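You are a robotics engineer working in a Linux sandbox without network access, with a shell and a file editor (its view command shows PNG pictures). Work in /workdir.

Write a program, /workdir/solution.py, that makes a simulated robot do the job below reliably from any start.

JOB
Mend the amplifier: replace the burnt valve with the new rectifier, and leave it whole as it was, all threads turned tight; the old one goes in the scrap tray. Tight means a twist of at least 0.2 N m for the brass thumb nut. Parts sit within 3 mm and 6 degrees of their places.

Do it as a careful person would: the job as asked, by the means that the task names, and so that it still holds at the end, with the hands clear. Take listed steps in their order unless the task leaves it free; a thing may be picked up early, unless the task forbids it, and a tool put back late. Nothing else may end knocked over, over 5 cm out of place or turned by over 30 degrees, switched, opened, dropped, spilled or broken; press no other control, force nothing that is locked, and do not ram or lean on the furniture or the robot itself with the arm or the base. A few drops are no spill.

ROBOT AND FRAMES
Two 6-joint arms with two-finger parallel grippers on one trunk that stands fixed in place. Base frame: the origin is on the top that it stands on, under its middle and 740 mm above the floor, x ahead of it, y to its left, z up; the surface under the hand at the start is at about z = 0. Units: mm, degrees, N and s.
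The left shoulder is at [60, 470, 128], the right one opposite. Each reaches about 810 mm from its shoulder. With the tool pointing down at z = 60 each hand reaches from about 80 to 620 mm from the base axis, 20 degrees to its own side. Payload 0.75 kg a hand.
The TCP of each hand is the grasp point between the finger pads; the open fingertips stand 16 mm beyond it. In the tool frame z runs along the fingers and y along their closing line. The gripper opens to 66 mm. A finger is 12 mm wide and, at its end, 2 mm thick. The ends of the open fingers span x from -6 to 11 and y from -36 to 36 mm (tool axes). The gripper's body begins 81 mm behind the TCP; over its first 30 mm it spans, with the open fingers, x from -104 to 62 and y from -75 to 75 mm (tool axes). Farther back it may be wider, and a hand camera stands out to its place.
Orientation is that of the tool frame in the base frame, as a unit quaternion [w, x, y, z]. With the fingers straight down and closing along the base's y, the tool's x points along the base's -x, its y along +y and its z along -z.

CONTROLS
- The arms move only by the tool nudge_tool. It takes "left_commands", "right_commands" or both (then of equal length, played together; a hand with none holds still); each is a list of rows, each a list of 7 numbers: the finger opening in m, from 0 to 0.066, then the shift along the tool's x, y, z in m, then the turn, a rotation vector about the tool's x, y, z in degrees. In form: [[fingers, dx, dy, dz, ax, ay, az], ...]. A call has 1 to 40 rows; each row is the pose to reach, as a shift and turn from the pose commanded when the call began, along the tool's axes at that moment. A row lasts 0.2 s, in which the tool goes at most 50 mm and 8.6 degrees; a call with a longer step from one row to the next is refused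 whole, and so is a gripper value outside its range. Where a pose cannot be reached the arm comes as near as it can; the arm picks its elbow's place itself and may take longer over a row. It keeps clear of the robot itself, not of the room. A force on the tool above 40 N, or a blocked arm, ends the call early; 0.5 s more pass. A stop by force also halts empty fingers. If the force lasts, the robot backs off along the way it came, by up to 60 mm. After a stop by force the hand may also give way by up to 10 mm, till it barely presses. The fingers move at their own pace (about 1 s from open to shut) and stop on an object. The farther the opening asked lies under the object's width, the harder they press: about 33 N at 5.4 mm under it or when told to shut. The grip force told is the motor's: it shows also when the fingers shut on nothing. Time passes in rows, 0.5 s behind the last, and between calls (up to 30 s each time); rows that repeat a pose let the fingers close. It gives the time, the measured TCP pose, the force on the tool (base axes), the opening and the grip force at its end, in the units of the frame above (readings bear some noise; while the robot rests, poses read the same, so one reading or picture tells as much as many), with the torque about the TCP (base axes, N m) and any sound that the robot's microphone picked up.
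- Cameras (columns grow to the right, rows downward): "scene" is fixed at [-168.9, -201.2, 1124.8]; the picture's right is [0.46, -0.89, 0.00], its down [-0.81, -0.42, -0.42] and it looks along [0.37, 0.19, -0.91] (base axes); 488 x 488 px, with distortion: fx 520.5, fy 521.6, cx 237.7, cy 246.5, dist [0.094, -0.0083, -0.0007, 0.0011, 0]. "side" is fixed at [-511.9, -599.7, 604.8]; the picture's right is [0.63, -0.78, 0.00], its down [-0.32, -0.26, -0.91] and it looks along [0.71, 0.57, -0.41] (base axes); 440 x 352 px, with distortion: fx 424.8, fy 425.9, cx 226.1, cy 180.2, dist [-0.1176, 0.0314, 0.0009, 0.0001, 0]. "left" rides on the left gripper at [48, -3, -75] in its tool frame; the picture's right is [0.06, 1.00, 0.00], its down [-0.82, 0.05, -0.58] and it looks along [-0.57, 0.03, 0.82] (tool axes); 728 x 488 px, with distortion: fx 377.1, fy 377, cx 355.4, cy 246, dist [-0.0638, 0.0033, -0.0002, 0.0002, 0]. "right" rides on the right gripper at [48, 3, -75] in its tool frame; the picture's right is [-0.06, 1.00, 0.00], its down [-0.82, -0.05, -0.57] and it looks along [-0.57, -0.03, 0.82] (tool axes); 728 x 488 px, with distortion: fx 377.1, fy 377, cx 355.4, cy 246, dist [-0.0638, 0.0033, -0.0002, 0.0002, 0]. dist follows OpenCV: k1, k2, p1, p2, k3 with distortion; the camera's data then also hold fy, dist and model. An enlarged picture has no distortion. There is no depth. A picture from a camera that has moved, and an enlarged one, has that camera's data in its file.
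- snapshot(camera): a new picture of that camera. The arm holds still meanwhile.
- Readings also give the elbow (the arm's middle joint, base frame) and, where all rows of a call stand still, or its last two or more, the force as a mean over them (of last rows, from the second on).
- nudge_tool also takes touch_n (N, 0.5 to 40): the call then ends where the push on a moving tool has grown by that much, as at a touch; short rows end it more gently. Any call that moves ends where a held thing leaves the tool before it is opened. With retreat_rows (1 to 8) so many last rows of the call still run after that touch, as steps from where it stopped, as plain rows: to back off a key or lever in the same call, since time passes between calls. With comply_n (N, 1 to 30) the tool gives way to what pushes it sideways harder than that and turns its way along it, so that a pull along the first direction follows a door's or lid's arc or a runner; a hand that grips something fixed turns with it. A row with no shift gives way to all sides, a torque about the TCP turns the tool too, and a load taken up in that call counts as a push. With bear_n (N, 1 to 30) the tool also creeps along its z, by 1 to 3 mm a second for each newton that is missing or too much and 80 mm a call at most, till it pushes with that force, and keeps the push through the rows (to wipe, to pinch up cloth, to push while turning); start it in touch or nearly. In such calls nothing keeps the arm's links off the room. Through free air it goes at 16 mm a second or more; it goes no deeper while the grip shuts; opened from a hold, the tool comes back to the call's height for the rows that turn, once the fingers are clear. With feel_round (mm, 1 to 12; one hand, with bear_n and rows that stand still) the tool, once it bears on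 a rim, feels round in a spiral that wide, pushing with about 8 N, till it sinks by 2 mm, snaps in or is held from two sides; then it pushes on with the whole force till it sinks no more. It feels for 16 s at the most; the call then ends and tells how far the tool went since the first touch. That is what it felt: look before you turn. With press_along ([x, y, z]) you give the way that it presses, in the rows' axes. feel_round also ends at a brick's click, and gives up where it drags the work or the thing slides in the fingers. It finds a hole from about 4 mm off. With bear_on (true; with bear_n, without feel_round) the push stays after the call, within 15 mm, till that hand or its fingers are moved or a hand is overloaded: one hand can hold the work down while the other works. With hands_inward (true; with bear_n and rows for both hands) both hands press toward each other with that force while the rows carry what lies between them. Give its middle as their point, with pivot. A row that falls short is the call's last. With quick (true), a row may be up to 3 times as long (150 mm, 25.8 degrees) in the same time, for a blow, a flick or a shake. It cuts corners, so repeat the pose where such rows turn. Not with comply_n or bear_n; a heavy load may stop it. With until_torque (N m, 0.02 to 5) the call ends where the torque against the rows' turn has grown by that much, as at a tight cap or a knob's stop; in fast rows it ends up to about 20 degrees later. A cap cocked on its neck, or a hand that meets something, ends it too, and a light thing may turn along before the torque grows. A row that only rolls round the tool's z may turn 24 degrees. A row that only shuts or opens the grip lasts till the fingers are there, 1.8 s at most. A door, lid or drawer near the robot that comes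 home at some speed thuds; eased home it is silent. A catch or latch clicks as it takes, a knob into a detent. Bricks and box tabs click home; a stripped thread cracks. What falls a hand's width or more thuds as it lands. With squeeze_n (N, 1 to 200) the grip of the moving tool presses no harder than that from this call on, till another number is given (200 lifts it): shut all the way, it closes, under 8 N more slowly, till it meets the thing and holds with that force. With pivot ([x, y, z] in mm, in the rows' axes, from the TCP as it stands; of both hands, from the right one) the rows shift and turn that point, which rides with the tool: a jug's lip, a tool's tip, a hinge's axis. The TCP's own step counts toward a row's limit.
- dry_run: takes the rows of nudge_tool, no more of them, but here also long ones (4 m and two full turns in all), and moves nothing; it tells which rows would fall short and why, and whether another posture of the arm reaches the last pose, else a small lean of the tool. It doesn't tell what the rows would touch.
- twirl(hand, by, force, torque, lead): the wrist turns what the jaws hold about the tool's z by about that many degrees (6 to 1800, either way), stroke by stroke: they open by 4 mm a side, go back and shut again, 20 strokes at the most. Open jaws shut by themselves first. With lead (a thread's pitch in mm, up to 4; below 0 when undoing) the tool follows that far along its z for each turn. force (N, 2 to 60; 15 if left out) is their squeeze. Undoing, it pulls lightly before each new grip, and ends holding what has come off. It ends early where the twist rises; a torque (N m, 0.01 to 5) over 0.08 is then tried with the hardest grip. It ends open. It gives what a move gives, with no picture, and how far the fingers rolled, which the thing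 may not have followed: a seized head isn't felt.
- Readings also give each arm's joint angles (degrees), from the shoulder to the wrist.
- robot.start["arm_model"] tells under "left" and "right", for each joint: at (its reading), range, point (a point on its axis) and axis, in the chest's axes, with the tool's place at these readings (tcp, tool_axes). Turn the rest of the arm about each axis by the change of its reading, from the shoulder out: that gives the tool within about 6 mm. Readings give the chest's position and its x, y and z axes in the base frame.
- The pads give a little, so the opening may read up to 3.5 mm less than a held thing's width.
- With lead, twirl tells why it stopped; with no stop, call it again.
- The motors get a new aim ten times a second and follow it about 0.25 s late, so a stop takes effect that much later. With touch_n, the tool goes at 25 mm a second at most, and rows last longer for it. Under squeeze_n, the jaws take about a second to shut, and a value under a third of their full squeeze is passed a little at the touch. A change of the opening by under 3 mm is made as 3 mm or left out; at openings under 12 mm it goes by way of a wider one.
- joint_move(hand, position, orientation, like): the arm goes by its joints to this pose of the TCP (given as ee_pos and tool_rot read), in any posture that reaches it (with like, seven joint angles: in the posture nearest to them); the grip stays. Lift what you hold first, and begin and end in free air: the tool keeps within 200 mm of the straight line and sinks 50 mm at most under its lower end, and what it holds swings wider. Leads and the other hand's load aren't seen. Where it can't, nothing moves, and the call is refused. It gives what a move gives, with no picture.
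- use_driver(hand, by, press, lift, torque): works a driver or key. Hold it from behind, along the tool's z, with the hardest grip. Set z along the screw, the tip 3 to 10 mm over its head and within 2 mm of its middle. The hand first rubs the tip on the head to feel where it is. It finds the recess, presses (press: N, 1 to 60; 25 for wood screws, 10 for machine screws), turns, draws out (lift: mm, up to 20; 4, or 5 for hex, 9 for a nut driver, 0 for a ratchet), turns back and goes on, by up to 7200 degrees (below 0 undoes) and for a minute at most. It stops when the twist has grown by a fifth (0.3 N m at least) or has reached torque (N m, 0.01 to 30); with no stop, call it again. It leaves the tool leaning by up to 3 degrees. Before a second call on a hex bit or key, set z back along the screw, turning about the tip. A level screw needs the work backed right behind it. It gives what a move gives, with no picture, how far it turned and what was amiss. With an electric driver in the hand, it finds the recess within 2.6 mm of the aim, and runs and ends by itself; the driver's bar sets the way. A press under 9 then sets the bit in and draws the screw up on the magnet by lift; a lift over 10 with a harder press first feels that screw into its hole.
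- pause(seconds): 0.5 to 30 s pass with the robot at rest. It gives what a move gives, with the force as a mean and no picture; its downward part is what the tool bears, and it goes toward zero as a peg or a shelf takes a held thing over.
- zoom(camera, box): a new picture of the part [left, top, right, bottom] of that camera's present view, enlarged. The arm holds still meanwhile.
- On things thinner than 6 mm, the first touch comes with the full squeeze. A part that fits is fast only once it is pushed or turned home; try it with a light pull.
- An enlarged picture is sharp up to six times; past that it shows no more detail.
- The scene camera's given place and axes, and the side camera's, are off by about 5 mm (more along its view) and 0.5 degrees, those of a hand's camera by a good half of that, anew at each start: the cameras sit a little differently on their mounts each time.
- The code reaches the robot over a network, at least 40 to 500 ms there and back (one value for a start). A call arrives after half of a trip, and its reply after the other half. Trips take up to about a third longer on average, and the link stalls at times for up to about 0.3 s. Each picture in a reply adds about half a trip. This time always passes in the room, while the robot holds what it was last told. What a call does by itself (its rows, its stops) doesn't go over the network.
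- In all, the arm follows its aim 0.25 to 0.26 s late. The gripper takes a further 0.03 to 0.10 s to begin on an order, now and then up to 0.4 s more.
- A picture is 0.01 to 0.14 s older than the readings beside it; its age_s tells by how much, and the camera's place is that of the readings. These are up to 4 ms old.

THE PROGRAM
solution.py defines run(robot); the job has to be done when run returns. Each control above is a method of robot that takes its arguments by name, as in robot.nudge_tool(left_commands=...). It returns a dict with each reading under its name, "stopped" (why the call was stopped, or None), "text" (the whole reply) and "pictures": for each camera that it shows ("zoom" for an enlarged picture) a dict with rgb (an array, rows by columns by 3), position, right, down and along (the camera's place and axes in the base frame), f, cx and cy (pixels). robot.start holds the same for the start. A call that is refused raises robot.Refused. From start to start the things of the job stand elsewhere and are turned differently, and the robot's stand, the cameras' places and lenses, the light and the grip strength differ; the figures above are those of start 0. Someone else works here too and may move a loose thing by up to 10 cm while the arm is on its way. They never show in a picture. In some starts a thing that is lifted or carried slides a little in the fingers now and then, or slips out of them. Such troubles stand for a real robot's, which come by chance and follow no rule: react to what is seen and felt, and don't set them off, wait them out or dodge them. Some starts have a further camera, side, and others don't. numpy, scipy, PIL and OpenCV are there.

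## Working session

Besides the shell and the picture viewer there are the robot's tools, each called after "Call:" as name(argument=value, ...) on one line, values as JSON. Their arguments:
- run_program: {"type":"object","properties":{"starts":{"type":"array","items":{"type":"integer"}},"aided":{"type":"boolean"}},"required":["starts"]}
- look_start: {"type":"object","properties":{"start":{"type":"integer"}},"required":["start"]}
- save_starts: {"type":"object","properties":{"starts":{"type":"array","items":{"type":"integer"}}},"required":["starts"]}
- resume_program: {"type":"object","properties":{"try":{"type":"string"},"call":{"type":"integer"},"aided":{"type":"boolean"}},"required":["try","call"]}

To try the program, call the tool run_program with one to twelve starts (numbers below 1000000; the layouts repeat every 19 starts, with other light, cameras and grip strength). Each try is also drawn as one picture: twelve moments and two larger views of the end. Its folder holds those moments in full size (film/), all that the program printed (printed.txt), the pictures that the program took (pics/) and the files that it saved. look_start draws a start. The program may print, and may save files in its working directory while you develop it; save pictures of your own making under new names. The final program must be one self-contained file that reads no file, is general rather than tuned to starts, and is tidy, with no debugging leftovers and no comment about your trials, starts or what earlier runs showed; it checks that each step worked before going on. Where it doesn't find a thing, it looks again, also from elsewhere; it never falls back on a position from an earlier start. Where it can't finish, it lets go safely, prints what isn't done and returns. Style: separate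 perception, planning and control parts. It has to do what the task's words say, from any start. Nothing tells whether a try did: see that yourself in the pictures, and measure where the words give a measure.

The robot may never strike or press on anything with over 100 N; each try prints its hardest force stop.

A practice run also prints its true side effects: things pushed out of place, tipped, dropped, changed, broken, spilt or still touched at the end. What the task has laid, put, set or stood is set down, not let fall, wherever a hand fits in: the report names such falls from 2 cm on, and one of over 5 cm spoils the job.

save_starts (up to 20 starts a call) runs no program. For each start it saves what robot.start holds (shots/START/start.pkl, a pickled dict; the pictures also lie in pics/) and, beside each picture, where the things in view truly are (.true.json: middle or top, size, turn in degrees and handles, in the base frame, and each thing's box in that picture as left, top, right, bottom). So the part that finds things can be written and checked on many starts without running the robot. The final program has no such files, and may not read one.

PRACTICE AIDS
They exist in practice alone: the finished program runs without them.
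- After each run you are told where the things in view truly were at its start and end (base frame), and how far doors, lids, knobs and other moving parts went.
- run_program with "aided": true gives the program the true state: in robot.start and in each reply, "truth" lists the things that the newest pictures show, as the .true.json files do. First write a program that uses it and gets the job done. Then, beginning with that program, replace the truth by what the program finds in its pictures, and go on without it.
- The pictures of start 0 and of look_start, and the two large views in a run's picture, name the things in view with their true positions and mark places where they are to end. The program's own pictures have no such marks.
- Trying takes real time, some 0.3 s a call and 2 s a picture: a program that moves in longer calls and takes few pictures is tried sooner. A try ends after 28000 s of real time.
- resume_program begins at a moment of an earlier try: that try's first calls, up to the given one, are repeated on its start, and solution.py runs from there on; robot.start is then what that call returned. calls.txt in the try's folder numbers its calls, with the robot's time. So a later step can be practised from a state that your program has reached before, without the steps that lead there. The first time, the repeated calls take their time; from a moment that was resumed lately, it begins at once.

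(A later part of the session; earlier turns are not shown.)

Call:
run_program(starts=[1010,1011,1012,1013,1014,1015,1016,1017,1018,1019,1020,1021])

```text
start 1010: the program ran to its end; ended at 1515 s after 751 calls; force stops 0; side effects: none; picture: runs/052_start1010/film.png
truly, at the start (base frame, mm): valve cage middle [165.0, 60.0, 103.0], turned -90.0 degrees; output valve middle [165.0, 106.0, 99.0], turned -90.0 degrees; output valve middle [165.0, 14.0, 99.0], turned -90.0 degrees; rectifier middle [235.0, 391.0, 14.0], turned -64.0 degrees; brass thumb nut middle [165.0, 172.0, 60.0], turned -90.0 degrees; brass thumb nut middle [165.0, -52.0, 60.0], turned -90.0 degrees; burnt valve middle [165.0, 60.0, 99.0], turned -90.0 degrees; amp scrap top [265.0, -220.0, 4.0], turned -90.0 degrees; amplifier chassis middle [205.0, 60.0, 56.0], turned -90.0 degrees; scrap tray middle [265.0, -220.0, 15.0], turned -90.0 degrees; valve stand middle [235.0, 290.0, 9.0], turned -90.0 degrees; leaflet middle [449.0, 383.0, 133.0], turned -99.0 degrees
truly, at the end (base frame, mm): valve cage middle [164.0, 61.0, 103.0], turned -90.0 degrees; output valve middle [165.0, 106.0, 99.0], turned -90.0 degrees; output valve middle [165.0, 14.0, 99.0], turned -90.0 degrees; rectifier middle [165.0, 60.0, 99.0], turned -90.0 degrees; brass thumb nut middle [165.0, 172.0, 59.0], turned -38.0 degrees; brass thumb nut middle [165.0, -52.0, 59.0], turned 6.0 degrees; burnt valve middle [268.0, -219.0, 18.0], turned -4.0 degrees; amp scrap top [265.0, -220.0, 4.0], turned -90.0 degrees; leaflet middle [449.0, 383.0, 133.0], turned -99.0 degrees; valve stand middle [235.0, 290.0, 9.0], turned -90.0 degrees; scrap tray middle [265.0, -220.0, 15.0], turned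 -90.0 degrees; valve socket carton middle [515.0, -400.0, 40.0], turned -94.0 degrees

start 1011: the program ran to its end; ended at 1619 s after 772 calls; force stops 0; side effects: none; picture: runs/052_start1011/film.png
truly, at the start (base frame, mm): valve cage middle [115.0, -40.0, 103.0], turned -90.0 degrees; output valve middle [115.0, 6.0, 99.0], turned -90.0 degrees; output valve middle [115.0, -86.0, 99.0], turned -90.0 degrees; rectifier middle [203.0, 299.0, 14.0], turned 16.0 degrees; brass thumb nut middle [115.0, 72.0, 60.0], turned -90.0 degrees; brass thumb nut middle [115.0, -152.0, 60.0], turned -90.0 degrees; burnt valve middle [115.0, -40.0, 99.0], turned -90.0 degrees; amp scrap top [215.0, -320.0, 4.0], turned -90.0 degrees; leaflet middle [409.0, 341.0, 133.0], turned -88.0 degrees; scrap tray middle [215.0, -320.0, 15.0], turned -90.0 degrees; valve socket carton middle [465.0, -500.0, 40.0], turned -94.0 degrees; mixed part carton middle [455.0, 760.0, 50.0], turned -93.0 degrees
truly, at the end (base frame, mm): valve cage middle [115.0, -38.0, 103.0], turned -90.0 degrees; output valve middle [115.0, 6.0, 99.0], turned -90.0 degrees; output valve middle [115.0, -86.0, 99.0], turned -90.0 degrees; rectifier middle [115.0, -40.0, 99.0], turned -90.0 degrees; brass thumb nut middle [115.0, 72.0, 59.0], turned 12.0 degrees; brass thumb nut middle [115.0, -152.0, 59.0], turned -38.0 degrees; burnt valve middle [213.0, -311.0, 18.0], turned 176.0 degrees; amp scrap top [215.0, -320.0, 4.0], turned -90.0 degrees; leaflet middle [409.0, 341.0, 133.0], turned -88.0 degrees; scrap tray middle [215.0, -320.0, 15.0], turned -90.0 degrees; valve socket carton middle [465.0, -500.0, 40.0], turned -94.0 degrees; valve stand middle [185.0,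 190.0, 9.0], turned -90.0 degrees

start 1012: the program ran to its end; ended at 1426 s after 664 calls; force stops 0; side effects: none; picture: runs/052_start1012/film.png
truly, at the start (base frame, mm): valve cage middle [165.0, 60.0, 103.0], turned -90.0 degrees; output valve middle [165.0, 106.0, 99.0], turned -90.0 degrees; output valve middle [165.0, 14.0, 99.0], turned -90.0 degrees; rectifier middle [313.0, 274.0, 14.0], turned 163.0 degrees; brass thumb nut middle [165.0, 172.0, 60.0], turned -90.0 degrees; brass thumb nut middle [165.0, -52.0, 60.0], turned -90.0 degrees; burnt valve middle [165.0, 60.0, 99.0], turned -90.0 degrees; amp scrap top [265.0, -220.0, 4.0], turned -90.0 degrees; leaflet middle [477.0, 304.0, 133.0], turned -89.0 degrees; amplifier chassis middle [205.0, 60.0, 56.0], turned -90.0 degrees; valve stand middle [235.0, 290.0, 9.0], turned -90.0 degrees; valve socket carton middle [515.0, -400.0, 40.0], turned -94.0 degrees; scrap tray middle [265.0, -220.0, 15.0], turned -90.0 degrees; packing slip carton middle [510.0, -730.0, 25.0], turned -86.0 degrees
truly, at the end (base frame, mm): valve cage middle [165.0, 61.0, 103.0], turned -90.0 degrees; output valve middle [165.0, 106.0, 99.0], turned -90.0 degrees; output valve middle [165.0, 14.0, 99.0], turned -90.0 degrees; rectifier middle [165.0, 60.0, 99.0], turned -90.0 degrees; brass thumb nut middle [165.0, 172.0, 59.0], turned -66.0 degrees; brass thumb nut middle [165.0, -52.0, 59.0], turned -52.0 degrees; burnt valve middle [267.0, -217.0, 18.0], turned -2.0 degrees; amp scrap top [265.0, -220.0, 4.0], turned -90.0 degrees; valve stand middle [235.0, 290.0, 9.0], turned -90.0 degrees; leaflet middle [477.0, 304.0, 133.0], turned -89.0 degrees; scrap tray middle [265.0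, -220.0, 15.0], turned -90.0 degrees; valve socket carton middle [515.0, -400.0, 40.0], turned -94.0 degrees

start 1013: the program ran to its end; ended at 1672 s after 678 calls; force stops 0; side effects: none; picture: runs/052_start1013/film.png
truly, at the start (base frame, mm): valve cage middle [165.0, 60.0, 103.0], turned -90.0 degrees; output valve middle [165.0, 106.0, 99.0], turned -90.0 degrees; rectifier middle [238.0, 391.0, 14.0], turned -158.0 degrees; brass thumb nut middle [165.0, 172.0, 60.0], turned -90.0 degrees; brass thumb nut middle [165.0, -52.0, 60.0], turned -90.0 degrees; burnt valve middle [165.0, 60.0, 99.0], turned -90.0 degrees; amp scrap top [265.0, -220.0, 4.0], turned -90.0 degrees; leaflet middle [430.0, 337.0, 133.0], turned -94.0 degrees; amplifier chassis middle [205.0, 60.0, 56.0], turned -90.0 degrees; valve stand middle [235.0, 290.0, 9.0], turned -90.0 degrees; scrap tray middle [265.0, -220.0, 15.0], turned -90.0 degrees
truly, at the end (base frame, mm): valve cage middle [164.0, 61.0, 103.0], turned -90.0 degrees; output valve middle [165.0, 106.0, 99.0], turned -90.0 degrees; rectifier middle [165.0, 60.0, 99.0], turned -90.0 degrees; brass thumb nut middle [165.0, 172.0, 59.0], turned 28.0 degrees; brass thumb nut middle [165.0, -52.0, 59.0], turned -13.0 degrees; burnt valve middle [267.0, -217.0, 18.0], turned -4.0 degrees; amp scrap top [265.0, -220.0, 4.0], turned -90.0 degrees; leaflet middle [430.0, 337.0, 133.0], turned -94.0 degrees; valve stand middle [235.0, 290.0, 9.0], turned -90.0 degrees; scrap tray middle [265.0, -220.0, 15.0], turned -90.0 degrees; valve socket carton middle [515.0, -400.0, 40.0], turned -94.0 degrees

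start 1014: the program ran to its end; ended at 1679 s after 742 calls; force stops 0; side effects: none; picture: runs/052_start1014/film.png
truly, at the start (base frame, mm): valve cage middle [215.0, 60.0, 103.0], turned -90.0 degrees; rectifier middle [193.0, 401.0, 14.0], turned 97.0 degrees; brass thumb nut middle [215.0, 172.0, 60.0], turned -90.0 degrees; brass thumb nut middle [215.0, -52.0, 60.0], turned -90.0 degrees; burnt valve middle [215.0, 60.0, 99.0], turned -90.0 degrees; amp scrap top [315.0, -220.0, 4.0], turned -90.0 degrees; amplifier chassis middle [255.0, 60.0, 56.0], turned -90.0 degrees; valve stand middle [285.0, 290.0, 9.0], turned -90.0 degrees; scrap tray middle [315.0, -220.0, 15.0], turned -90.0 degrees; leaflet middle [504.0, 351.0, 133.0], turned -84.0 degrees
truly, at the end (base frame, mm): valve cage middle [214.0, 61.0, 103.0], turned -90.0 degrees; rectifier middle [215.0, 60.0, 99.0], turned -90.0 degrees; brass thumb nut middle [215.0, 172.0, 59.0], turned 9.0 degrees; brass thumb nut middle [215.0, -52.0, 59.0], turned -38.0 degrees; burnt valve middle [315.0, -216.0, 18.0], turned -175.0 degrees; amp scrap top [315.0, -220.0, 4.0], turned -90.0 degrees; valve stand middle [285.0, 290.0, 9.0], turned -90.0 degrees; leaflet middle [504.0, 351.0, 133.0], turned -84.0 degrees; scrap tray middle [315.0, -220.0, 15.0], turned -90.0 degrees

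start 1015: the program ran to its end; ended at 1487 s after 705 calls; force stops 0; side effects: none; picture: runs/052_start1015/film.png
truly, at the start (base frame, mm): valve cage middle [115.0, 60.0, 103.0], turned -90.0 degrees; output valve middle [115.0, 106.0, 99.0], turned -90.0 degrees; output valve middle [115.0, 14.0, 99.0], turned -90.0 degrees; rectifier middle [45.0, 248.0, 14.0], turned 55.0 degrees; brass thumb nut middle [115.0, 172.0, 60.0], turned -90.0 degrees; brass thumb nut middle [115.0, -52.0, 60.0], turned -90.0 degrees; burnt valve middle [115.0, 60.0, 99.0], turned -90.0 degrees; amp scrap top [215.0, -220.0, 4.0], turned -90.0 degrees; amplifier chassis middle [155.0, 60.0, 56.0], turned -90.0 degrees; valve socket carton middle [465.0, -400.0, 40.0], turned -94.0 degrees; valve stand middle [185.0, 290.0, 9.0], turned -90.0 degrees; leaflet middle [408.0, 432.0, 133.0], turned -89.0 degrees; scrap tray middle [215.0, -220.0, 15.0], turned -90.0 degrees; packing slip carton middle [460.0, -730.0, 25.0], turned -86.0 degrees
truly, at the end (base frame, mm): valve cage middle [115.0, 61.0, 103.0], turned -90.0 degrees; output valve middle [115.0, 106.0, 99.0], turned -90.0 degrees; output valve middle [115.0, 14.0, 99.0], turned -90.0 degrees; rectifier middle [115.0, 60.0, 99.0], turned -90.0 degrees; brass thumb nut middle [115.0, 172.0, 59.0], turned -33.0 degrees; brass thumb nut middle [115.0, -52.0, 59.0], turned -21.0 degrees; burnt valve middle [214.0, -220.0, 18.0], turned -4.0 degrees; amp scrap top [215.0, -220.0, 4.0], turned -90.0 degrees; leaflet middle [408.0, 432.0, 133.0], turned -89.0 degrees; valve stand middle [185.0, 290.0, 9.0], turned -90.0 degrees; valve socket carton middle [465.0, -400.0, 40.0], turned -94.0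 degrees; scrap tray middle [215.0, -220.0, 15.0], turned -90.0 degrees

start 1016: the program ran to its end; ended at 1919 s after 849 calls; force stops 0; side effects: none; picture: runs/052_start1016/film.png
truly, at the start (base frame, mm): valve cage middle [115.0, 60.0, 103.0], turned -90.0 degrees; output valve middle [115.0, 14.0, 99.0], turned -90.0 degrees; rectifier middle [274.0, 307.0, 14.0], turned -24.0 degrees; brass thumb nut middle [115.0, 172.0, 60.0], turned -90.0 degrees; brass thumb nut middle [115.0, -52.0, 60.0], turned -90.0 degrees; burnt valve middle [115.0, 60.0, 99.0], turned -90.0 degrees; amp scrap top [215.0, -220.0, 4.0], turned -90.0 degrees; amplifier chassis middle [155.0, 60.0, 56.0], turned -90.0 degrees; valve stand middle [185.0, 290.0, 9.0], turned -90.0 degrees; scrap tray middle [215.0, -220.0, 15.0], turned -90.0 degrees; leaflet middle [416.0, 406.0, 133.0], turned -90.0 degrees
truly, at the end (base frame, mm): valve cage middle [116.0, 61.0, 103.0], turned -90.0 degrees; output valve middle [115.0, 14.0, 99.0], turned -90.0 degrees; rectifier middle [115.0, 60.0, 99.0], turned -90.0 degrees; brass thumb nut middle [115.0, 172.0, 59.0], turned -9.0 degrees; brass thumb nut middle [115.0, -52.0, 59.0], turned -6.0 degrees; burnt valve middle [215.0, -214.0, 18.0], turned -3.0 degrees; amp scrap top [215.0, -220.0, 4.0], turned -90.0 degrees; leaflet middle [416.0, 406.0, 133.0], turned -90.0 degrees; valve stand middle [185.0, 290.0, 9.0], turned -90.0 degrees; valve socket carton middle [465.0, -400.0, 40.0], turned -94.0 degrees; scrap tray middle [215.0, -220.0, 15.0], turned -90.0 degrees

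start 1017: the program ran to its end; ended at 1541 s after 742 calls; force stops 0; side effects: none; picture: runs/052_start1017/film.png
truly, at the start (base frame, mm): valve cage middle [115.0, 60.0, 103.0], turned -90.0 degrees; output valve middle [115.0, 106.0, 99.0], turned -90.0 degrees; output valve middle [115.0, 14.0, 99.0], turned -90.0 degrees; rectifier middle [42.0, 273.0, 14.0], turned 138.0 degrees; brass thumb nut middle [115.0, 172.0, 60.0], turned -90.0 degrees; brass thumb nut middle [115.0, -52.0, 60.0], turned -90.0 degrees; burnt valve middle [115.0, 60.0, 99.0], turned -90.0 degrees; amp scrap top [215.0, -220.0, 4.0], turned -90.0 degrees; amplifier chassis middle [155.0, 60.0, 56.0], turned -90.0 degrees; valve stand middle [185.0, 290.0, 9.0], turned -90.0 degrees; valve socket carton middle [465.0, -400.0, 40.0], turned -94.0 degrees; leaflet middle [361.0, 439.0, 133.0], turned -97.0 degrees; scrap tray middle [215.0, -220.0, 15.0], turned -90.0 degrees; packing slip carton middle [460.0, -730.0, 25.0], turned -86.0 degrees
truly, at the end (base frame, mm): valve cage middle [115.0, 61.0, 103.0], turned -90.0 degrees; output valve middle [115.0, 106.0, 99.0], turned -90.0 degrees; output valve middle [115.0, 14.0, 99.0], turned -90.0 degrees; rectifier middle [115.0, 60.0, 99.0], turned -90.0 degrees; brass thumb nut middle [115.0, 172.0, 59.0], turned 0.0 degrees; brass thumb nut middle [115.0, -52.0, 59.0], turned -40.0 degrees; burnt valve middle [211.0, -219.0, 18.0], turned -2.0 degrees; amp scrap top [215.0, -220.0, 4.0], turned -90.0 degrees; leaflet middle [361.0, 439.0, 133.0], turned -97.0 degrees; valve stand middle [185.0, 290.0, 9.0], turned -90.0 degrees; valve socket carton middle [465.0, -400.0, 40.0], turned -94.0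 degrees; scrap tray middle [215.0, -220.0, 15.0], turned -90.0 degrees

start 1018: the program ran to its end; ended at 1892 s after 775 calls; force stops 0; side effects: none; picture: runs/052_start1018/film.png
truly, at the start (base frame, mm): valve cage middle [115.0, 60.0, 103.0], turned -90.0 degrees; output valve middle [115.0, 106.0, 99.0], turned -90.0 degrees; output valve middle [115.0, 14.0, 99.0], turned -90.0 degrees; rectifier middle [98.0, 314.0, 14.0], turned -5.0 degrees; brass thumb nut middle [115.0, 172.0, 60.0], turned -90.0 degrees; brass thumb nut middle [115.0, -52.0, 60.0], turned -90.0 degrees; burnt valve middle [115.0, 60.0, 99.0], turned -90.0 degrees; amp scrap top [215.0, -220.0, 4.0], turned -90.0 degrees; amplifier chassis middle [155.0, 60.0, 56.0], turned -90.0 degrees; valve socket carton middle [465.0, -400.0, 40.0], turned -94.0 degrees; valve stand middle [185.0, 290.0, 9.0], turned -90.0 degrees; leaflet middle [405.0, 438.0, 133.0], turned -92.0 degrees; scrap tray middle [215.0, -220.0, 15.0], turned -90.0 degrees; packing slip carton middle [460.0, -730.0, 25.0], turned -86.0 degrees
truly, at the end (base frame, mm): valve cage middle [114.0, 61.0, 103.0], turned -90.0 degrees; output valve middle [115.0, 106.0, 99.0], turned -90.0 degrees; output valve middle [115.0, 14.0, 99.0], turned -90.0 degrees; rectifier middle [115.0, 60.0, 99.0], turned -90.0 degrees; brass thumb nut middle [115.0, 172.0, 59.0], turned -31.0 degrees; brass thumb nut middle [115.0, -52.0, 59.0], turned -48.0 degrees; burnt valve middle [214.0, -217.0, 18.0], turned -4.0 degrees; amp scrap top [215.0, -220.0, 4.0], turned -90.0 degrees; leaflet middle [405.0, 438.0, 133.0], turned -92.0 degrees; valve stand middle [185.0, 290.0, 9.0], turned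 -90.0 degrees; valve socket carton middle [465.0, -400.0, 40.0], turned -94.0 degrees; scrap tray middle [215.0, -220.0, 15.0], turned -90.0 degrees

start 1019: the program ran to its end; ended at 1676 s after 861 calls; force stops 0; side effects: none; picture: runs/052_start1019/film.png
truly, at the start (base frame, mm): valve cage middle [115.0, 60.0, 103.0], turned -90.0 degrees; output valve middle [115.0, 14.0, 99.0], turned -90.0 degrees; rectifier middle [-11.0, 246.0, 14.0], turned -175.0 degrees; brass thumb nut middle [115.0, 172.0, 60.0], turned -90.0 degrees; brass thumb nut middle [115.0, -52.0, 60.0], turned -90.0 degrees; burnt valve middle [115.0, 60.0, 99.0], turned -90.0 degrees; amp scrap top [215.0, -220.0, 4.0], turned -90.0 degrees; amplifier chassis middle [155.0, 60.0, 56.0], turned -90.0 degrees; leaflet middle [379.0, 367.0, 133.0], turned -94.0 degrees; scrap tray middle [215.0, -220.0, 15.0], turned -90.0 degrees; valve stand middle [185.0, 290.0, 9.0], turned -90.0 degrees
truly, at the end (base frame, mm): valve cage middle [114.0, 61.0, 103.0], turned -90.0 degrees; output valve middle [115.0, 14.0, 99.0], turned -90.0 degrees; rectifier middle [115.0, 60.0, 99.0], turned -90.0 degrees; brass thumb nut middle [115.0, 172.0, 59.0], turned 16.0 degrees; brass thumb nut middle [115.0, -52.0, 59.0], turned -83.0 degrees; burnt valve middle [212.0, -209.0, 19.0], turned -178.0 degrees; amp scrap top [215.0, -220.0, 4.0], turned -90.0 degrees; leaflet middle [379.0, 367.0, 133.0], turned -94.0 degrees; valve stand middle [185.0, 290.0, 9.0], turned -90.0 degrees; valve socket carton middle [465.0, -400.0, 40.0], turned -94.0 degrees; scrap tray middle [215.0, -220.0, 15.0], turned -90.0 degrees

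start 1020: the program ran to its end; ended at 1714 s after 685 calls; force stops 0; side effects: none; picture: runs/052_start1020/film.png
truly, at the start (base frame, mm): valve cage middle [115.0, 60.0, 103.0], turned -90.0 degrees; output valve middle [115.0, 106.0, 99.0], turned -90.0 degrees; rectifier middle [87.0, 309.0, 14.0], turned -47.0 degrees; brass thumb nut middle [115.0, 172.0, 60.0], turned -90.0 degrees; brass thumb nut middle [115.0, -52.0, 60.0], turned -90.0 degrees; burnt valve middle [115.0, 60.0, 99.0], turned -90.0 degrees; amp scrap top [215.0, -220.0, 4.0], turned -90.0 degrees; leaflet middle [395.0, 290.0, 133.0], turned -91.0 degrees; valve socket carton middle [465.0, -400.0, 40.0], turned -94.0 degrees; amplifier chassis middle [155.0, 60.0, 56.0], turned -90.0 degrees; valve stand middle [185.0, 290.0, 9.0], turned -90.0 degrees; scrap tray middle [215.0, -220.0, 15.0], turned -90.0 degrees; packing slip carton middle [460.0, -730.0, 25.0], turned -86.0 degrees
truly, at the end (base frame, mm): valve cage middle [114.0, 61.0, 103.0], turned -90.0 degrees; output valve middle [115.0, 106.0, 99.0], turned -90.0 degrees; rectifier middle [115.0, 60.0, 99.0], turned -90.0 degrees; brass thumb nut middle [115.0, 172.0, 59.0], turned 12.0 degrees; brass thumb nut middle [115.0, -52.0, 59.0], turned -36.0 degrees; burnt valve middle [214.0, -221.0, 18.0], turned -4.0 degrees; amp scrap top [215.0, -220.0, 4.0], turned -90.0 degrees; leaflet middle [395.0, 290.0, 133.0], turned -91.0 degrees; valve stand middle [185.0, 290.0, 9.0], turned -90.0 degrees; valve socket carton middle [465.0, -400.0, 40.0], turned -94.0 degrees; scrap tray middle [215.0, -220.0, 15.0], turned -90.0 degrees

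start 1021: the program ran to its end; ended at 1710 s after 742 calls; force stops 0; side effects: none; picture: runs/052_start1021/film.png
truly, at the start (base frame, mm): valve cage middle [115.0, 10.0, 103.0], turned -90.0 degrees; rectifier middle [215.0, 190.0, 15.0], turned 95.0 degrees; brass thumb nut middle [115.0, 122.0, 60.0], turned -90.0 degrees; brass thumb nut middle [115.0, -102.0, 60.0], turned -90.0 degrees; amp scrap top [215.0, -270.0, 4.0], turned -90.0 degrees; leaflet middle [395.0, 260.0, 133.0], turned -93.0 degrees; scrap tray middle [215.0, -270.0, 15.0], turned -90.0 degrees; amplifier chassis middle [155.0, 10.0, 56.0], turned -90.0 degrees; valve socket carton middle [465.0, -450.0, 40.0], turned -94.0 degrees; mixed part carton middle [455.0, 810.0, 50.0], turned -93.0 degrees; valve stand middle [185.0, 240.0, 9.0], turned -90.0 degrees
truly, at the end (base frame, mm): valve cage middle [116.0, 9.0, 103.0], turned -90.0 degrees; rectifier middle [114.0, 11.0, 99.0], turned -90.0 degrees; brass thumb nut middle [115.0, 122.0, 59.0], turned -32.0 degrees; brass thumb nut middle [115.0, -102.0, 59.0], turned -80.0 degrees; burnt valve middle [216.0, -263.0, 18.0], turned 176.0 degrees; amp scrap top [215.0, -270.0, 4.0], turned -90.0 degrees; leaflet middle [395.0, 260.0, 133.0], turned -93.0 degrees; scrap tray middle [215.0, -270.0, 15.0], turned -90.0 degrees; valve socket carton middle [465.0, -450.0, 40.0], turned -94.0 degrees; valve stand middle [184.0, 241.0, 9.0], turned -89.0 degrees
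```

```bash
cd /workdir; cp solution.py final_052.py; cp -r src src_052; ls runs/052_start1016; wc -c runs/052_*/printed.txt | tail -13 | tr '\n' ' '; head -c 1200 runs/052_start1016/calls.txt; echo; tail -12 runs/052_start1016/calls.txt | cut -c1-300
```

```text
calls.txt
film
film.png
pics
printed.txt
solution.py
0 runs/052_start1010/printed.txt 0 runs/052_start1011/printed.txt 0 runs/052_start1012/printed.txt 0 runs/052_start1013/printed.txt 0 runs/052_start1014/printed.txt 0 runs/052_start1015/printed.txt 0 runs/052_start1016/printed.txt 0 runs/052_start1017/printed.txt 0 runs/052_start1018/printed.txt 0 runs/052_start1019/printed.txt 0 runs/052_start1020/printed.txt 0 runs/052_start1021/printed.txt 0 total 1 2.8 s nudge_tool
2 6.4 s nudge_tool
3 18.5 s nudge_tool
4 18.9 s snapshot
5 19.6 s snapshot
6 20.9 s snapshot
7 24.0 s nudge_tool
8 24.4 s snapshot
9 28.0 s nudge_tool
10 28.4 s snapshot
11 33.3 s nudge_tool
12 36.5 s nudge_tool
13 36.8 s snapshot
14 37.4 s snapshot
15 38.8 s snapshot
16 40.9 s nudge_tool
17 41.2 s snapshot
18 43.6 s nudge_tool
19 43.9 s snapshot
20 48.0 s nudge_tool
21 48.4 s snapshot
22 57.1 s nudge_tool
23 57.5 s snapshot
24 59.2 s nudge_tool
25 59.5 s snapshot
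26 60.1 s zoom
27 61.8 s nudge_tool
28 62.9 s nudge_tool
29 64.1 s nudge_tool
30 65.4 s nudge_tool
31 66.8 s nudge_tool
32 78.5 s nudge_tool
33 79.8 s nudge_tool
34 92.6 s nudge_tool
35 93.6 s nudge_tool
36 94.6 s nudge_tool
37 108.1 s nudge_tool
38 109.1 s nudge_tool
39 110.2 s nudge_tool
40 123.0 s nudge_tool
41 124.1 s nudge_tool
42 125.4 s nudge_tool
43 138.0 s nudge_tool
44 139.3 s nudge_tool
45 140.6 s nudge_tool
46 141.9 s nudge_tool
47 155.0 s nudge_tool
48 156.3 s nudge_tool
49 157.6 s nudge_tool
50 158.8 s nudge_tool
51 160.2 s nudge_tool
52 173.0 s nudge_tool
53 185.8 s nudge_tool
54 198.4 s nudge_tool
55 210.9 s nudge_tool
56 223.8 s nudge_tool
57 235.9 s nudge_tool
58 249.3 s nudge_tool
59 
838 1902.8 s nudge_tool
839 1904.0 s nudge_tool
840 1905.5 s nudge_tool
841 1906.7 s nudge_tool
842 1908.0 s nudge_tool
843 1909.2 s nudge_tool
844 1910.7 s nudge_tool
845 1911.0 s snapshot
846 1911.6 s zoom
847 1913.3 s nudge_tool
848 1915.0 s nudge_tool
849 1918.8 s nudge_tool
```

View /workdir/runs/052_start1016/film.png

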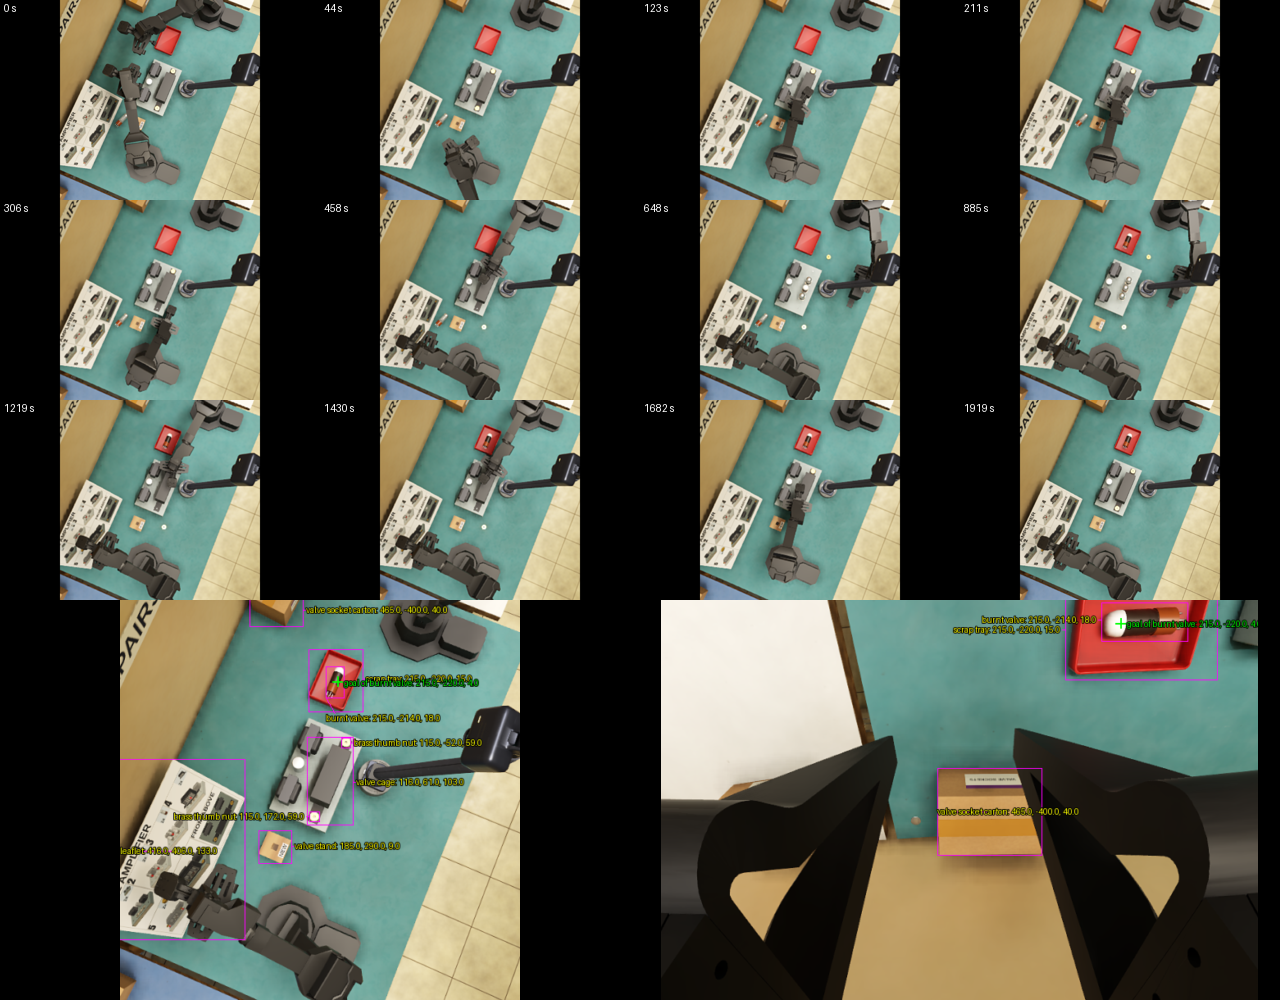

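```bash
cd /workdir; for d in runs/052_*; do echo $d $(grep pause $d/calls.txt | tr '\n' ';'); done; sed -n 330,700p solution.py | grep -n "#" | head -40
```

```text
runs/052_start1010
runs/052_start1011
runs/052_start1012
runs/052_start1013
runs/052_start1014
runs/052_start1015
runs/052_start1016
runs/052_start1017
runs/052_start1018
runs/052_start1019 142 527.5 s pause;
runs/052_start1020
runs/052_start1021
176:# ======================================================================================
177:# Perception: the shapes of the things
178:# ======================================================================================
183:HUB_RADIUS, NUT_HUB = 7.0, 4.0  # a nut stands on a short hub
194:# A valve's frame has its origin between the pin tips, z toward the dome and its stripe at -x.
202:# The leaflet's frame has its origin in the middle of its foot; its face leans back.
205:DECK_TINT = np.array([1.02, 1.035, 0.945])  # its red, green and blue over their mean
206:# Colours as ranges of hue, saturation and value.
370:# ======================================================================================
371:# Perception: finding the things
```

```bash
cd /workdir; cat src/30_find.py
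```

```text
# ======================================================================================
# Perception: finding the things
# ======================================================================================

def find_amplifier(views):
    """The bench frame in the base frame, as fixed cameras show it; None if they do not."""
    amplifier, found = Amplifier(), []
    for view in views:
        guesses = search_places([view], amplifier, np.array([220.0, 0, 0]), (200, 240), np.arange(-40.0, 41, 5), 8)
        for guess in itertools.islice(guesses, 4):
            fit = fit_edges([view], amplifier, lambda x: guess @ step(x), [15, 15, 3, 0.5, 0.5, 4], (6, 4, 3, 2))
            if fit.good(0.62, 200):
                found.append(step_of(guess @ step(fit.x)))
                break
    return step(np.mean(found, 0) * [1, 1, 0, 0, 0, 1]) if found else None


def white_balance(view, amplifier):
    """The gains for red, green and blue that give the amplifier's deck its true tint."""
    points = box_points(((-40, -135, DECK_Z), (120, 135, DECK_Z)), 6)
    hidden = behind(points, view.eye, amplifier(view.eye)[1][1:], -4)
    colours = view.colours(points[view.shows(points) & ~hidden]) + 1
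    colours = colours[colours.max(1) < 245]
    return DECK_TINT / np.median(colours / colours.mean(1, keepdims=True), 0) if len(colours) > 20 else np.ones(3)


def find_held_cage(wholes, closes, guess):
    """The pose of the cage over the amplifier, from whole views and enlarged ones of its flange; or None."""
    alone = [refit([view], flange_model, search_shift(view, flange_model, guess, 18), [2, 2, 2, 1, 1, 1], 8, 3)
             for view in closes]
    if not all(fit.good(0.55) for _, fit in alone):
        return None
    hole = np.array([0, STUD_Y, FLANGES[1][1][2]])
    across = [np.eye(3) - np.outer(ray, ray) for ray in
              (unit(carry(T, hole) - view.eye) for (T, _), view in zip(alone, closes))]
    normal = sum(across) + 0.003 * np.eye(3)
    shift = np.linalg.solve(normal, sum(A @ (view.eye - carry(guess, hole)) for A, view in zip(across, closes)))
    T, fit = refit(wholes + closes, held_cage_model, shifted(guess, shift), [3, 3, 3, 2, 1, 1], 8)
    return T if fit.good(0.38, 150) else None


def share_of(view, colours, points):
    """The share of these points at which the view has one of the colours."""
    return float(sample(view.mask(*colours).astype(np.float32), view.pixels(points)).mean())


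def share_of_floor(view, middle, radius):
    """The share of a ring round a point at which the view shows the mat or the tray."""
    return share_of(view, [MAT, PALE_MAT, RED], middle * [1, 1, 0] + disc_points(radius)[:12])


def valve_skin(view, valve, z0, z1):
    """Points on the side of a valve that faces the camera."""
    toward = bearing(carry(inverse(valve), view.eye))
    return carry(valve, [heading(toward + a) * GLASS_RADIUS + z * EZ
                         for a in range(-60, 61, 10) for z in np.linspace(z0, z1, 8)])


def dome_skin(view, valve):
    """Points on the part of a valve's dome that faces the camera."""
    middle = carry(valve, SHOULDER * EZ)
    out = np.array([unit(heading(a) + rise * EZ) for a in range(0, 360, 15) for rise in (0, 0.2, 0.5, 1, 2)])
    out = out @ valve[:3, :3].T
    facing = out @ unit(view.eye - middle)
    return middle + 0.9 * GLASS_RADIUS * out[facing >= min(0.3, facing.max())]


def find_burnt_socket(view):
    """Which socket holds the valve whose dome is an even chalk white, not silver; None if that is not plain."""
    contrasts = {}
    for socket in (-1, 0, 1):
        points = dome_skin(view, seated_valve(socket))
        if view.shows(points).mean() < 0.6:
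            return None
        dull, bright = np.percentile(view.colours(points[view.shows(points)]).mean(1), [15, 97])
        contrasts[socket] = 1 - dull / bright
    least, second, _ = sorted(contrasts.values())
    return min(contrasts, key=contrasts.get) if least < 0.82 * second - 0.03 else None


def stripe_bearing(view, valve):
    """The bearing, in the valve's frame, of the yellow stripe on its base; None if it does not show."""
    local = view.at(inverse(valve) @ view.pose)
    angles = bearing(local.eye) + np.arange(-68.0, 68.1)
    around = np.array([heading(a) for a in angles]) * (BASE_RADIUS + 0.3)
    points = around[:, None] + np.linspace(PIN_LENGTH + 5, BASE_TOP - 5, 12)[:, None] * EZ
    if local.shows(points).mean() < 0.9:
        return None
    red, green, blue = np.moveaxis(local.colours(points), -1, 0)
    yellow = np.median((np.minimum(red, green) - blue) / (red + green + blue + 10), axis=1)
    yellow -= np.median(yellow)
    peak = yellow.argmax()
    band = np.flatnonzero((yellow > yellow[peak] / 2) & (abs(np.arange(len(angles)) - peak) < 22))
    if yellow[peak] < 0.08 or not 6 <= len(band) <= 30 or band[0] == 0 or band[-1] == len(angles) - 1:
        return None
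    return float(wrap(angles[band].mean()))


class Mat:
    """Where the mat has been seen bare."""

    def __init__(self):
        self.views = []

    def add(self, view):
        self.views.append(view.painted(MAT, PALE_MAT))

    def bare(self, points):
        seen = np.zeros(np.shape(points)[:-1], bool)
        for view in self.views:
            seen |= view.shows(points) & (view.colours(points)[..., 0] > 160)
        return seen


class Part:
    """A loose thing with its last known pose; it is `lost` while that is in doubt.

    Its shape is made of boxes, rounded sideways by `radius`.  `widths` are the least and the most
    that the fingers read when they hold it.  Each kind has `find`, which gives its pose in a view, or None.
    `lookalikes` are other parts that could be taken for it.
    """

    def __init__(self, name, model, boxes, radius=0.0, widths=None):
        self.name, self.model, self.boxes, self.radius, self.widths = name, model, boxes, radius, widths
        core = np.vstack([box_points(box, 26) for box in boxes])
        self.points = np.vstack([core + rim for rim in disc_points(radius, 8)[:8]]) if radius else core
        self.centre, self.size = (self.points.min(0) + self.points.max(0)) / 2, np.ptp(self.points, axis=0)
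        self.pose, self.lost, self.lookalikes = None, True, []

    @property
    def middle(self):
        return carry(self.pose, self.centre)

    @property
    def upright(self):
        return self.pose[2, 2] > 0.9

    def fills(self, width, slack):
        return self.widths[0] - slack <= width <= self.widths[1] + slack

    def stays(self, view):
        """Whether a view has the part where it was."""
        T, fit = refit([view], self.model, self.pose, [3, 3, 3, 1, 1, 1], 12)
        return fit.good(0.5, 20) and np.linalg.norm((carry(T, self.centre) - self.middle)[:2]) < 3.5

    def mistaken(self, T):
        """Whether a pose takes up room that another part is known to fill."""
        return any((abs(carry(inverse(other.pose) @ T, self.points) - other.centre) < other.size / 2 + 4).all(1).mean()
                   > 0.2 for other in self.lookalikes if other.pose is not None)


class Box(Part):
    """A plain box of certain colours that stands on the mat."""

    def __init__(self, name, box, colours, walls=None):
        super().__init__(name, box_model(box), walls or [box])
        self.colours = colours

    def find(self, view):
        x, y, z = self.size
        places = view.patches(self.colours, z / 2, (0.3 * x * y, 1.9 * x * y))
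        for place in places + ([] if self.pose is None else [self.middle]):
            T = find_outline([view.painted(*self.colours)], self.model, place * [1, 1, 0], (y / 3, y / 3),
                             np.arange(-90.0, 90, 6), 0.25 * (x + y))
            if T is not None:
                return T
        return None

    def stays(self, view):
        """Whether a view, which may show only a part of the box, has it where it was."""
        low, high = self.points.min(0), self.points.max(0)
        outer, inner = (view.outline(carry(self.pose, box_points((low - rim, high + rim)))) & ~view.blind
                        for rim in np.array([(8, 8, 0), (-8, -8, 0)]))
        wrong = (view.mask(*self.colours) & ~outer) | (view.mask(MAT) & inner)
        return wrong.sum() < 0.03 * inner.sum()


class Leaflet(Part):
    """The leaflet that leans beside the amplifier; the arms have to keep clear of it."""

    def __init__(self):
        super().__init__("leaflet", leaflet_model, [LEAFLET])

    def find(self, view):
        foot = find_outline([view.painted(PAPER)], self.model, np.array([200.0, 250, 0]), (130, 260),
                            np.arange(-30.0, 31, 5), 50)
        return None if foot is None else foot @ LEAFLET_LEAN


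class Cage(Part):
    """The valve cage; its frame is the bench frame when it is in its place."""

    def __init__(self):
        super().__init__("valve cage", cage_model, [CAGE] + FLANGES, widths=(53.4, 53.4))

    def find(self, view):
        last = level(self.pose)
        guesses = [self.pose, shifted(last, (ground(last[:3, 3]) - DECK_Z - last[2, 3]) * EZ)]
        for guess in itertools.chain(guesses, self.elsewhere(view)):
            T, fit = refit([view], self.model, guess, [6, 6, 4, 1.5, 1.5, 4])
            if fit.good(0.7, 70):
                return T
        return None

    def elsewhere(self, view):
        ahead = view.on_level((view.width / 2, view.height / 3), 0.0)
        yaws = bearing(self.pose[:3, 0]) + np.arange(-85.0, 86, 5)
        yield from itertools.islice(search_places([view], self.model, ahead - DECK_Z * EZ, (160, 160), yaws, 8), 3)


class Nut(Part):
    """A brass thumb nut.  It may lie on its hub, on its top or on its rim, or lean on something."""

    def __init__(self, name):
        super().__init__(name, nut_model, [((0, 0, 0), (0, 0, NUT_HEIGHT))], NUT_RADIUS, (11.0, 23.3))
        self.hulls = [np.vstack([disc_points(radius)[:12] + z * EZ for z in ends])
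                      for radius, ends in ((NUT_RADIUS, (NUT_HUB, NUT_HEIGHT)), (HUB_RADIUS, (0, NUT_HUB)))]

    def find(self, view):
        plain, found = self.without_lookalikes(view), []
        shine = PALE_BRASS if view.mask(PALE_MAT).mean() > 0.03 else GLARE
        palettes = [BRASS, shine], [LIT_BRASS, CREAM, shine]
        masks = [plain.mask(*colours) for colours in palettes]

        def overlap(T):
            whole = np.any([view.outline(carry(T, hull)) for hull in self.hulls], 0)
            around = view.outline(carry(T, self.centre) + box_points(((-18,) * 3, (18,) * 3), 36))
            shown, least = whole & ~plain.blind, 0.7 * np.count_nonzero(whole) + 1
            return max(np.count_nonzero(whole & brass) / max(np.count_nonzero(shown | (brass & around)), least)
                       for brass in masks)

        for place in self.likely_places(plain, palettes):
            for guess, spread, doubt in self.guesses(view, place, overlap):
                T, fit = refit([view], whole_nut_model, guess, spread, 12)
                if fit.good(0.45, 25) and (overlap(T) > 0.5 or fit.good(0.9, 55)) and self.rests(view, T):
                    as_it_was = not self.lost and T[:3, 2] @ self.pose[:3, 2] > 0.9
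                    way = np.linalg.norm(T[:3, 3] - self.pose[:3, 3])
                    found.append((fit.support + overlap(T) + 0.08 * as_it_was - doubt - way / 1000, T))
        return max(found, key=lambda pair: pair[0])[1] if found else None

    def without_lookalikes(self, view):
        for points in (carry(other.pose, other.points) for other in self.lookalikes if other.pose is not None):
            if view.shows(points).any():
                view = view.without(points[view.depth(points) > 20])
        return view

    def likely_places(self, view, palettes):
        """Where the nut was, and where a patch has its colour and size."""
        places = [self.middle] if view.shows(self.middle) else []
        for colours, z in itertools.product(palettes, (0.0, DECK_Z)):
            places += [place for place in view.patches(colours, z + 9, (150, 1100)) if ground(place) == z
                       and all(np.linalg.norm((place - other)[:2]) > 2.5 for other in places)]
        return places

    @staticmethod
    def guesses(view, place, overlap):
        """Poses of a nut that shows at a place, each with its freedom and a doubt."""
        high, low, middle = (view.on_level(view.pixels(place), ground(place) + z) for z in (8, 5, NUT_RADIUS))
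        for flat in (pose(high - 8 * EZ), pose(low + 8 * EZ, turn(180 * EX))):
            yield flat, [4, 4, 3 if ground(place) else 1.2, 0, 0, 0], 0.0
            leaning = [flat @ pose(8 * EZ, turn(25 * heading(a))) @ pose(-8 * EZ) for a in range(0, 360, 45)]
            for T in sorted((shifted(T, 3 * EZ) for T in leaning), key=overlap)[-2:]:
                yield T, [4, 4, 3, 10, 10, 0], 0.15
        for T in sorted((lying_pose(middle, heading(a), 8) for a in range(0, 360, 15)), key=overlap)[-6:]:
            yield T, [4, 1, 4, 0, 8, 0], 0.0

    def rests(self, view, T):
        """Whether a pose lies in plain sight on the amplifier's deck, on the mat or in the tray."""
        middle = carry(T, self.centre)
        if not view.shows(middle, 15) or behind(middle[None], view.eye, [CHASSIS, CAGE, CAPACITOR] + CORES + BELLS)[0]:
            return False
        if ground(middle):
            return abs(middle[2] - 12 - DECK_Z) < 12
        return share_of_floor(view, middle, NUT_RADIUS + 12) > 0.3


class Valve(Part):
    """A valve with a brown base and a light dome; it is `keyed` while its pose also tells where its stripe is."""

    def __init__(self, name):
        super().__init__(name, valve_model, [((0, 0, 0), (0, 0, VALVE_LENGTH))], BASE_RADIUS, (26.7, 26.7))
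        self.keyed = False

    def fitted(self, view, guess):
        if abs(guess[2, 2]) > 0.9:
            return refit([view], self.model, guess, [5, 5, 2, 0.5, 0.5, 0])
        return refit([view], self.model, lying_pose(guess[:3, 3], guess[:3, 2], 0), [5, 2, 5, 3, 5, 0])

    def close_by(self):
        """Where to look first: where the valve was and, if it lies, flat on the ground about there."""
        base, direction = carry(self.pose, (PIN_LENGTH + BASE_TOP) / 2 * EZ), bearing(self.pose[:3, 2])
        base[2] = ground(base) + BASE_RADIUS
        flat = [] if self.upright else [lying_valve(base + by * heading(direction), direction) for by in (0, -7, 7)]
        return flat + [self.pose]

    def find(self, view):
        if self.pose is not None:
            fits = [self.fitted(view, guess) for guess in self.close_by()]
            T, fit = max(fits, key=lambda pair: pair[1].support + 0.04 * (pair is fits[0]))
            base = share_of(view, [DIM_BROWN], valve_skin(view, T, PIN_LENGTH + 3, BASE_TOP - 3))
            if fit.good(0.68, 45) or (fit.good(0.52, 35) and base > 0.5):
                return T
        self.keyed = False
        return self.find_anew(view)

    def find_anew(self, view):
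        slopes = Slopes(view, 2.0)
        brown, light, wood = (view.mask(*c).astype(np.float32) for c in ([DIM_BROWN], [GREY, BEIGE], [WOOD]))

        def merit(T):
            rows, pixels, normals = seen_edges(view, self.model, T)
            if len(rows) < 60:
                return -1.0
            base, dome, glass = (sample(mask, view.pixels(points)).mean() for mask, points in (
                (brown, valve_skin(view, T, PIN_LENGTH + 3, BASE_TOP - 3)), (light, dome_skin(view, T)),
                (wood, valve_skin(view, T, BASE_TOP + 25, SHOULDER))))
            return slopes.score(pixels, normals, rows[:, 9]) + min(base, 0.4 + dome) - glass

        def plausible(T):
            middle = carry(T, self.centre)
            if (self.mistaken(T) or behind(middle[None], view.eye, [CHASSIS])[0] or view.depth(middle) > 520
                    or view.shows(carry(T, self.points)).mean() < 0.7):
                return False
            return ground(middle) or share_of_floor(view, middle, 55) > 0.15

        guesses = []
        for z, colour in itertools.product((0.0, DECK_Z), (BROWN, RUST)):
            for base in view.patches([colour], z + BASE_RADIUS, (150, 1300)):
                if ground(base) == z:
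                    guesses += sorted((lying_valve(base, d) for d in range(0, 360, 8)), key=merit)[-3:]
        for base in view.patches([DIM_BROWN], 24, (100, 1300)):
            away = unit((base - view.eye) * [1, 1, 0])
            if not behind(base[None], view.eye, [CHASSIS])[0]:
                guesses.append(max((pose(base + by * away - 24 * EZ) for by in range(0, 18, 3)), key=merit))
        found = [self.fitted(view, self.fitted(view, guess)[0]) for guess in sorted(guesses, key=merit)[-6:]]
        found = [(fit.support + merit(T), T) for T, fit in found if fit.good(0.65, 55) and plausible(T)]
        return max([(1.7, None)] + found, key=lambda pair: pair[0])[1]


def lying_pose(point, axis, along):
    """The pose of a round thing that lies along an axis, with its point at the height `along` there."""
    side = unit(np.cross(axis, EZ))
    return pose(point - along * axis, np.c_[side, np.cross(axis, side), axis])


def lying_valve(base, direction):
    """The pose of a valve that lies with the middle of its base there and its dome toward a bearing."""
    return lying_pose(base, unit(heading(direction) - 0.03 * EZ), (PIN_LENGTH + BASE_TOP) / 2)
```

```bash
cd /workdir; sed -n 118,175p runs/052_start1019/calls.txt | tr '\n' ';' | sed 's/nudge_tool/n/g'; echo; ls runs/052_start1019/pics | grep png | sed -n 20,36p | tr '\n' ' '; cat w/mont.py | head -20
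```

```text
118 420.4 s n;119 431.4 s n;120 442.2 s n;121 453.2 s n;122 464.2 s n;123 475.2 s n;124 485.8 s n;125 487.0 s n;126 488.2 s n;127 489.3 s n;128 490.2 s n;129 491.2 s n;130 502.9 s n;131 503.7 s n;132 504.9 s n;133 506.3 s n;134 507.3 s n;135 508.9 s n;136 509.9 s n;137 521.6 s n;138 522.4 s n;139 523.4 s n;140 524.5 s n;141 525.9 s n;142 527.5 s pause;143 528.5 s n;144 529.9 s n;145 531.5 s n;146 532.6 s n;147 532.7 s snapshot;148 535.9 s n;149 536.0 s snapshot;150 539.2 s n;151 540.2 s n;152 541.2 s n;153 542.2 s n;154 543.2 s n;155 543.3 s snapshot;156 544.8 s n;157 546.2 s n;158 547.5 s n;159 552.1 s n;160 552.3 s snapshot;161 554.1 s n;162 555.1 s n;163 555.9 s n;164 556.7 s n;165 557.5 s n;166 558.3 s n;167 559.2 s n;168 560.2 s n;169 561.2 s n;170 562.4 s n;171 563.6 s n;172 565.2 s n;173 565.3 s snapshot;174 569.8 s n;175 569.9 s snapshot;
118_left.png 123_right.png 125_right.png 126_zoom.png 183_right.png 185_right.png 191_right.png 197_right.png 210_right.png 212_right.png 214_right.png 216_right.png 225_right.png 232_right.png 235_right.png 252_right.png 255_right.png import sys, cv2, numpy as np
def mont(files,out,cols=3,scale=1.0,label=True):
    ims=[cv2.imread(f) if isinstance(f,str) else f for f in files]
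    if scale!=1: ims=[cv2.resize(i,None,fx=scale,fy=scale,interpolation=cv2.INTER_AREA if scale<1 else cv2.INTER_CUBIC) for i in ims]
    H=max(i.shape[0] for i in ims); W=max(i.shape[1] for i in ims)
    rows=(len(ims)+cols-1)//cols
    M=np.zeros((rows*H,cols*W,3),np.uint8)
    for k,i in enumerate(ims):
        M[k//cols*H:k//cols*H+i.shape[0],k%cols*W:k%cols*W+i.shape[1]]=i
        if label and isinstance(files[k],str): cv2.putText(M,files[k].split('/')[-1][:-4],(k%cols*W+3,k//cols*H+14),0,0.45,(0,255,255),1)
    cv2.imwrite(out,M)
if __name__=='__main__':
    mont(sys.argv[4:],sys.argv[1],int(sys.argv[2]),float(sys.argv[3]))
```

```bash
cd /workdir; sed -n 95,118p runs/052_start1019/calls.txt | tr '\n' ';' | sed 's/nudge_tool/n/g'; cd runs/052_start1019/pics; python3 /workdir/w/mont.py /tmp/m.png 2 0.9 125_right.png 183_right.png 185_right.png 191_right.png
```

```text
95 297.6 s n;96 297.7 s snapshot;97 299.1 s n;98 299.2 s snapshot;99 299.4 s zoom;100 300.8 s n;101 301.6 s n;102 302.6 s n;103 303.8 s n;104 314.8 s n;105 315.6 s n;106 316.6 s n;107 317.6 s n;108 318.6 s n;109 319.6 s n;110 331.2 s n;111 342.6 s n;112 354.1 s n;113 365.2 s n;114 376.1 s n;115 387.0 s n;116 398.2 s n;117 409.3 s n;118 420.4 s n;
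```

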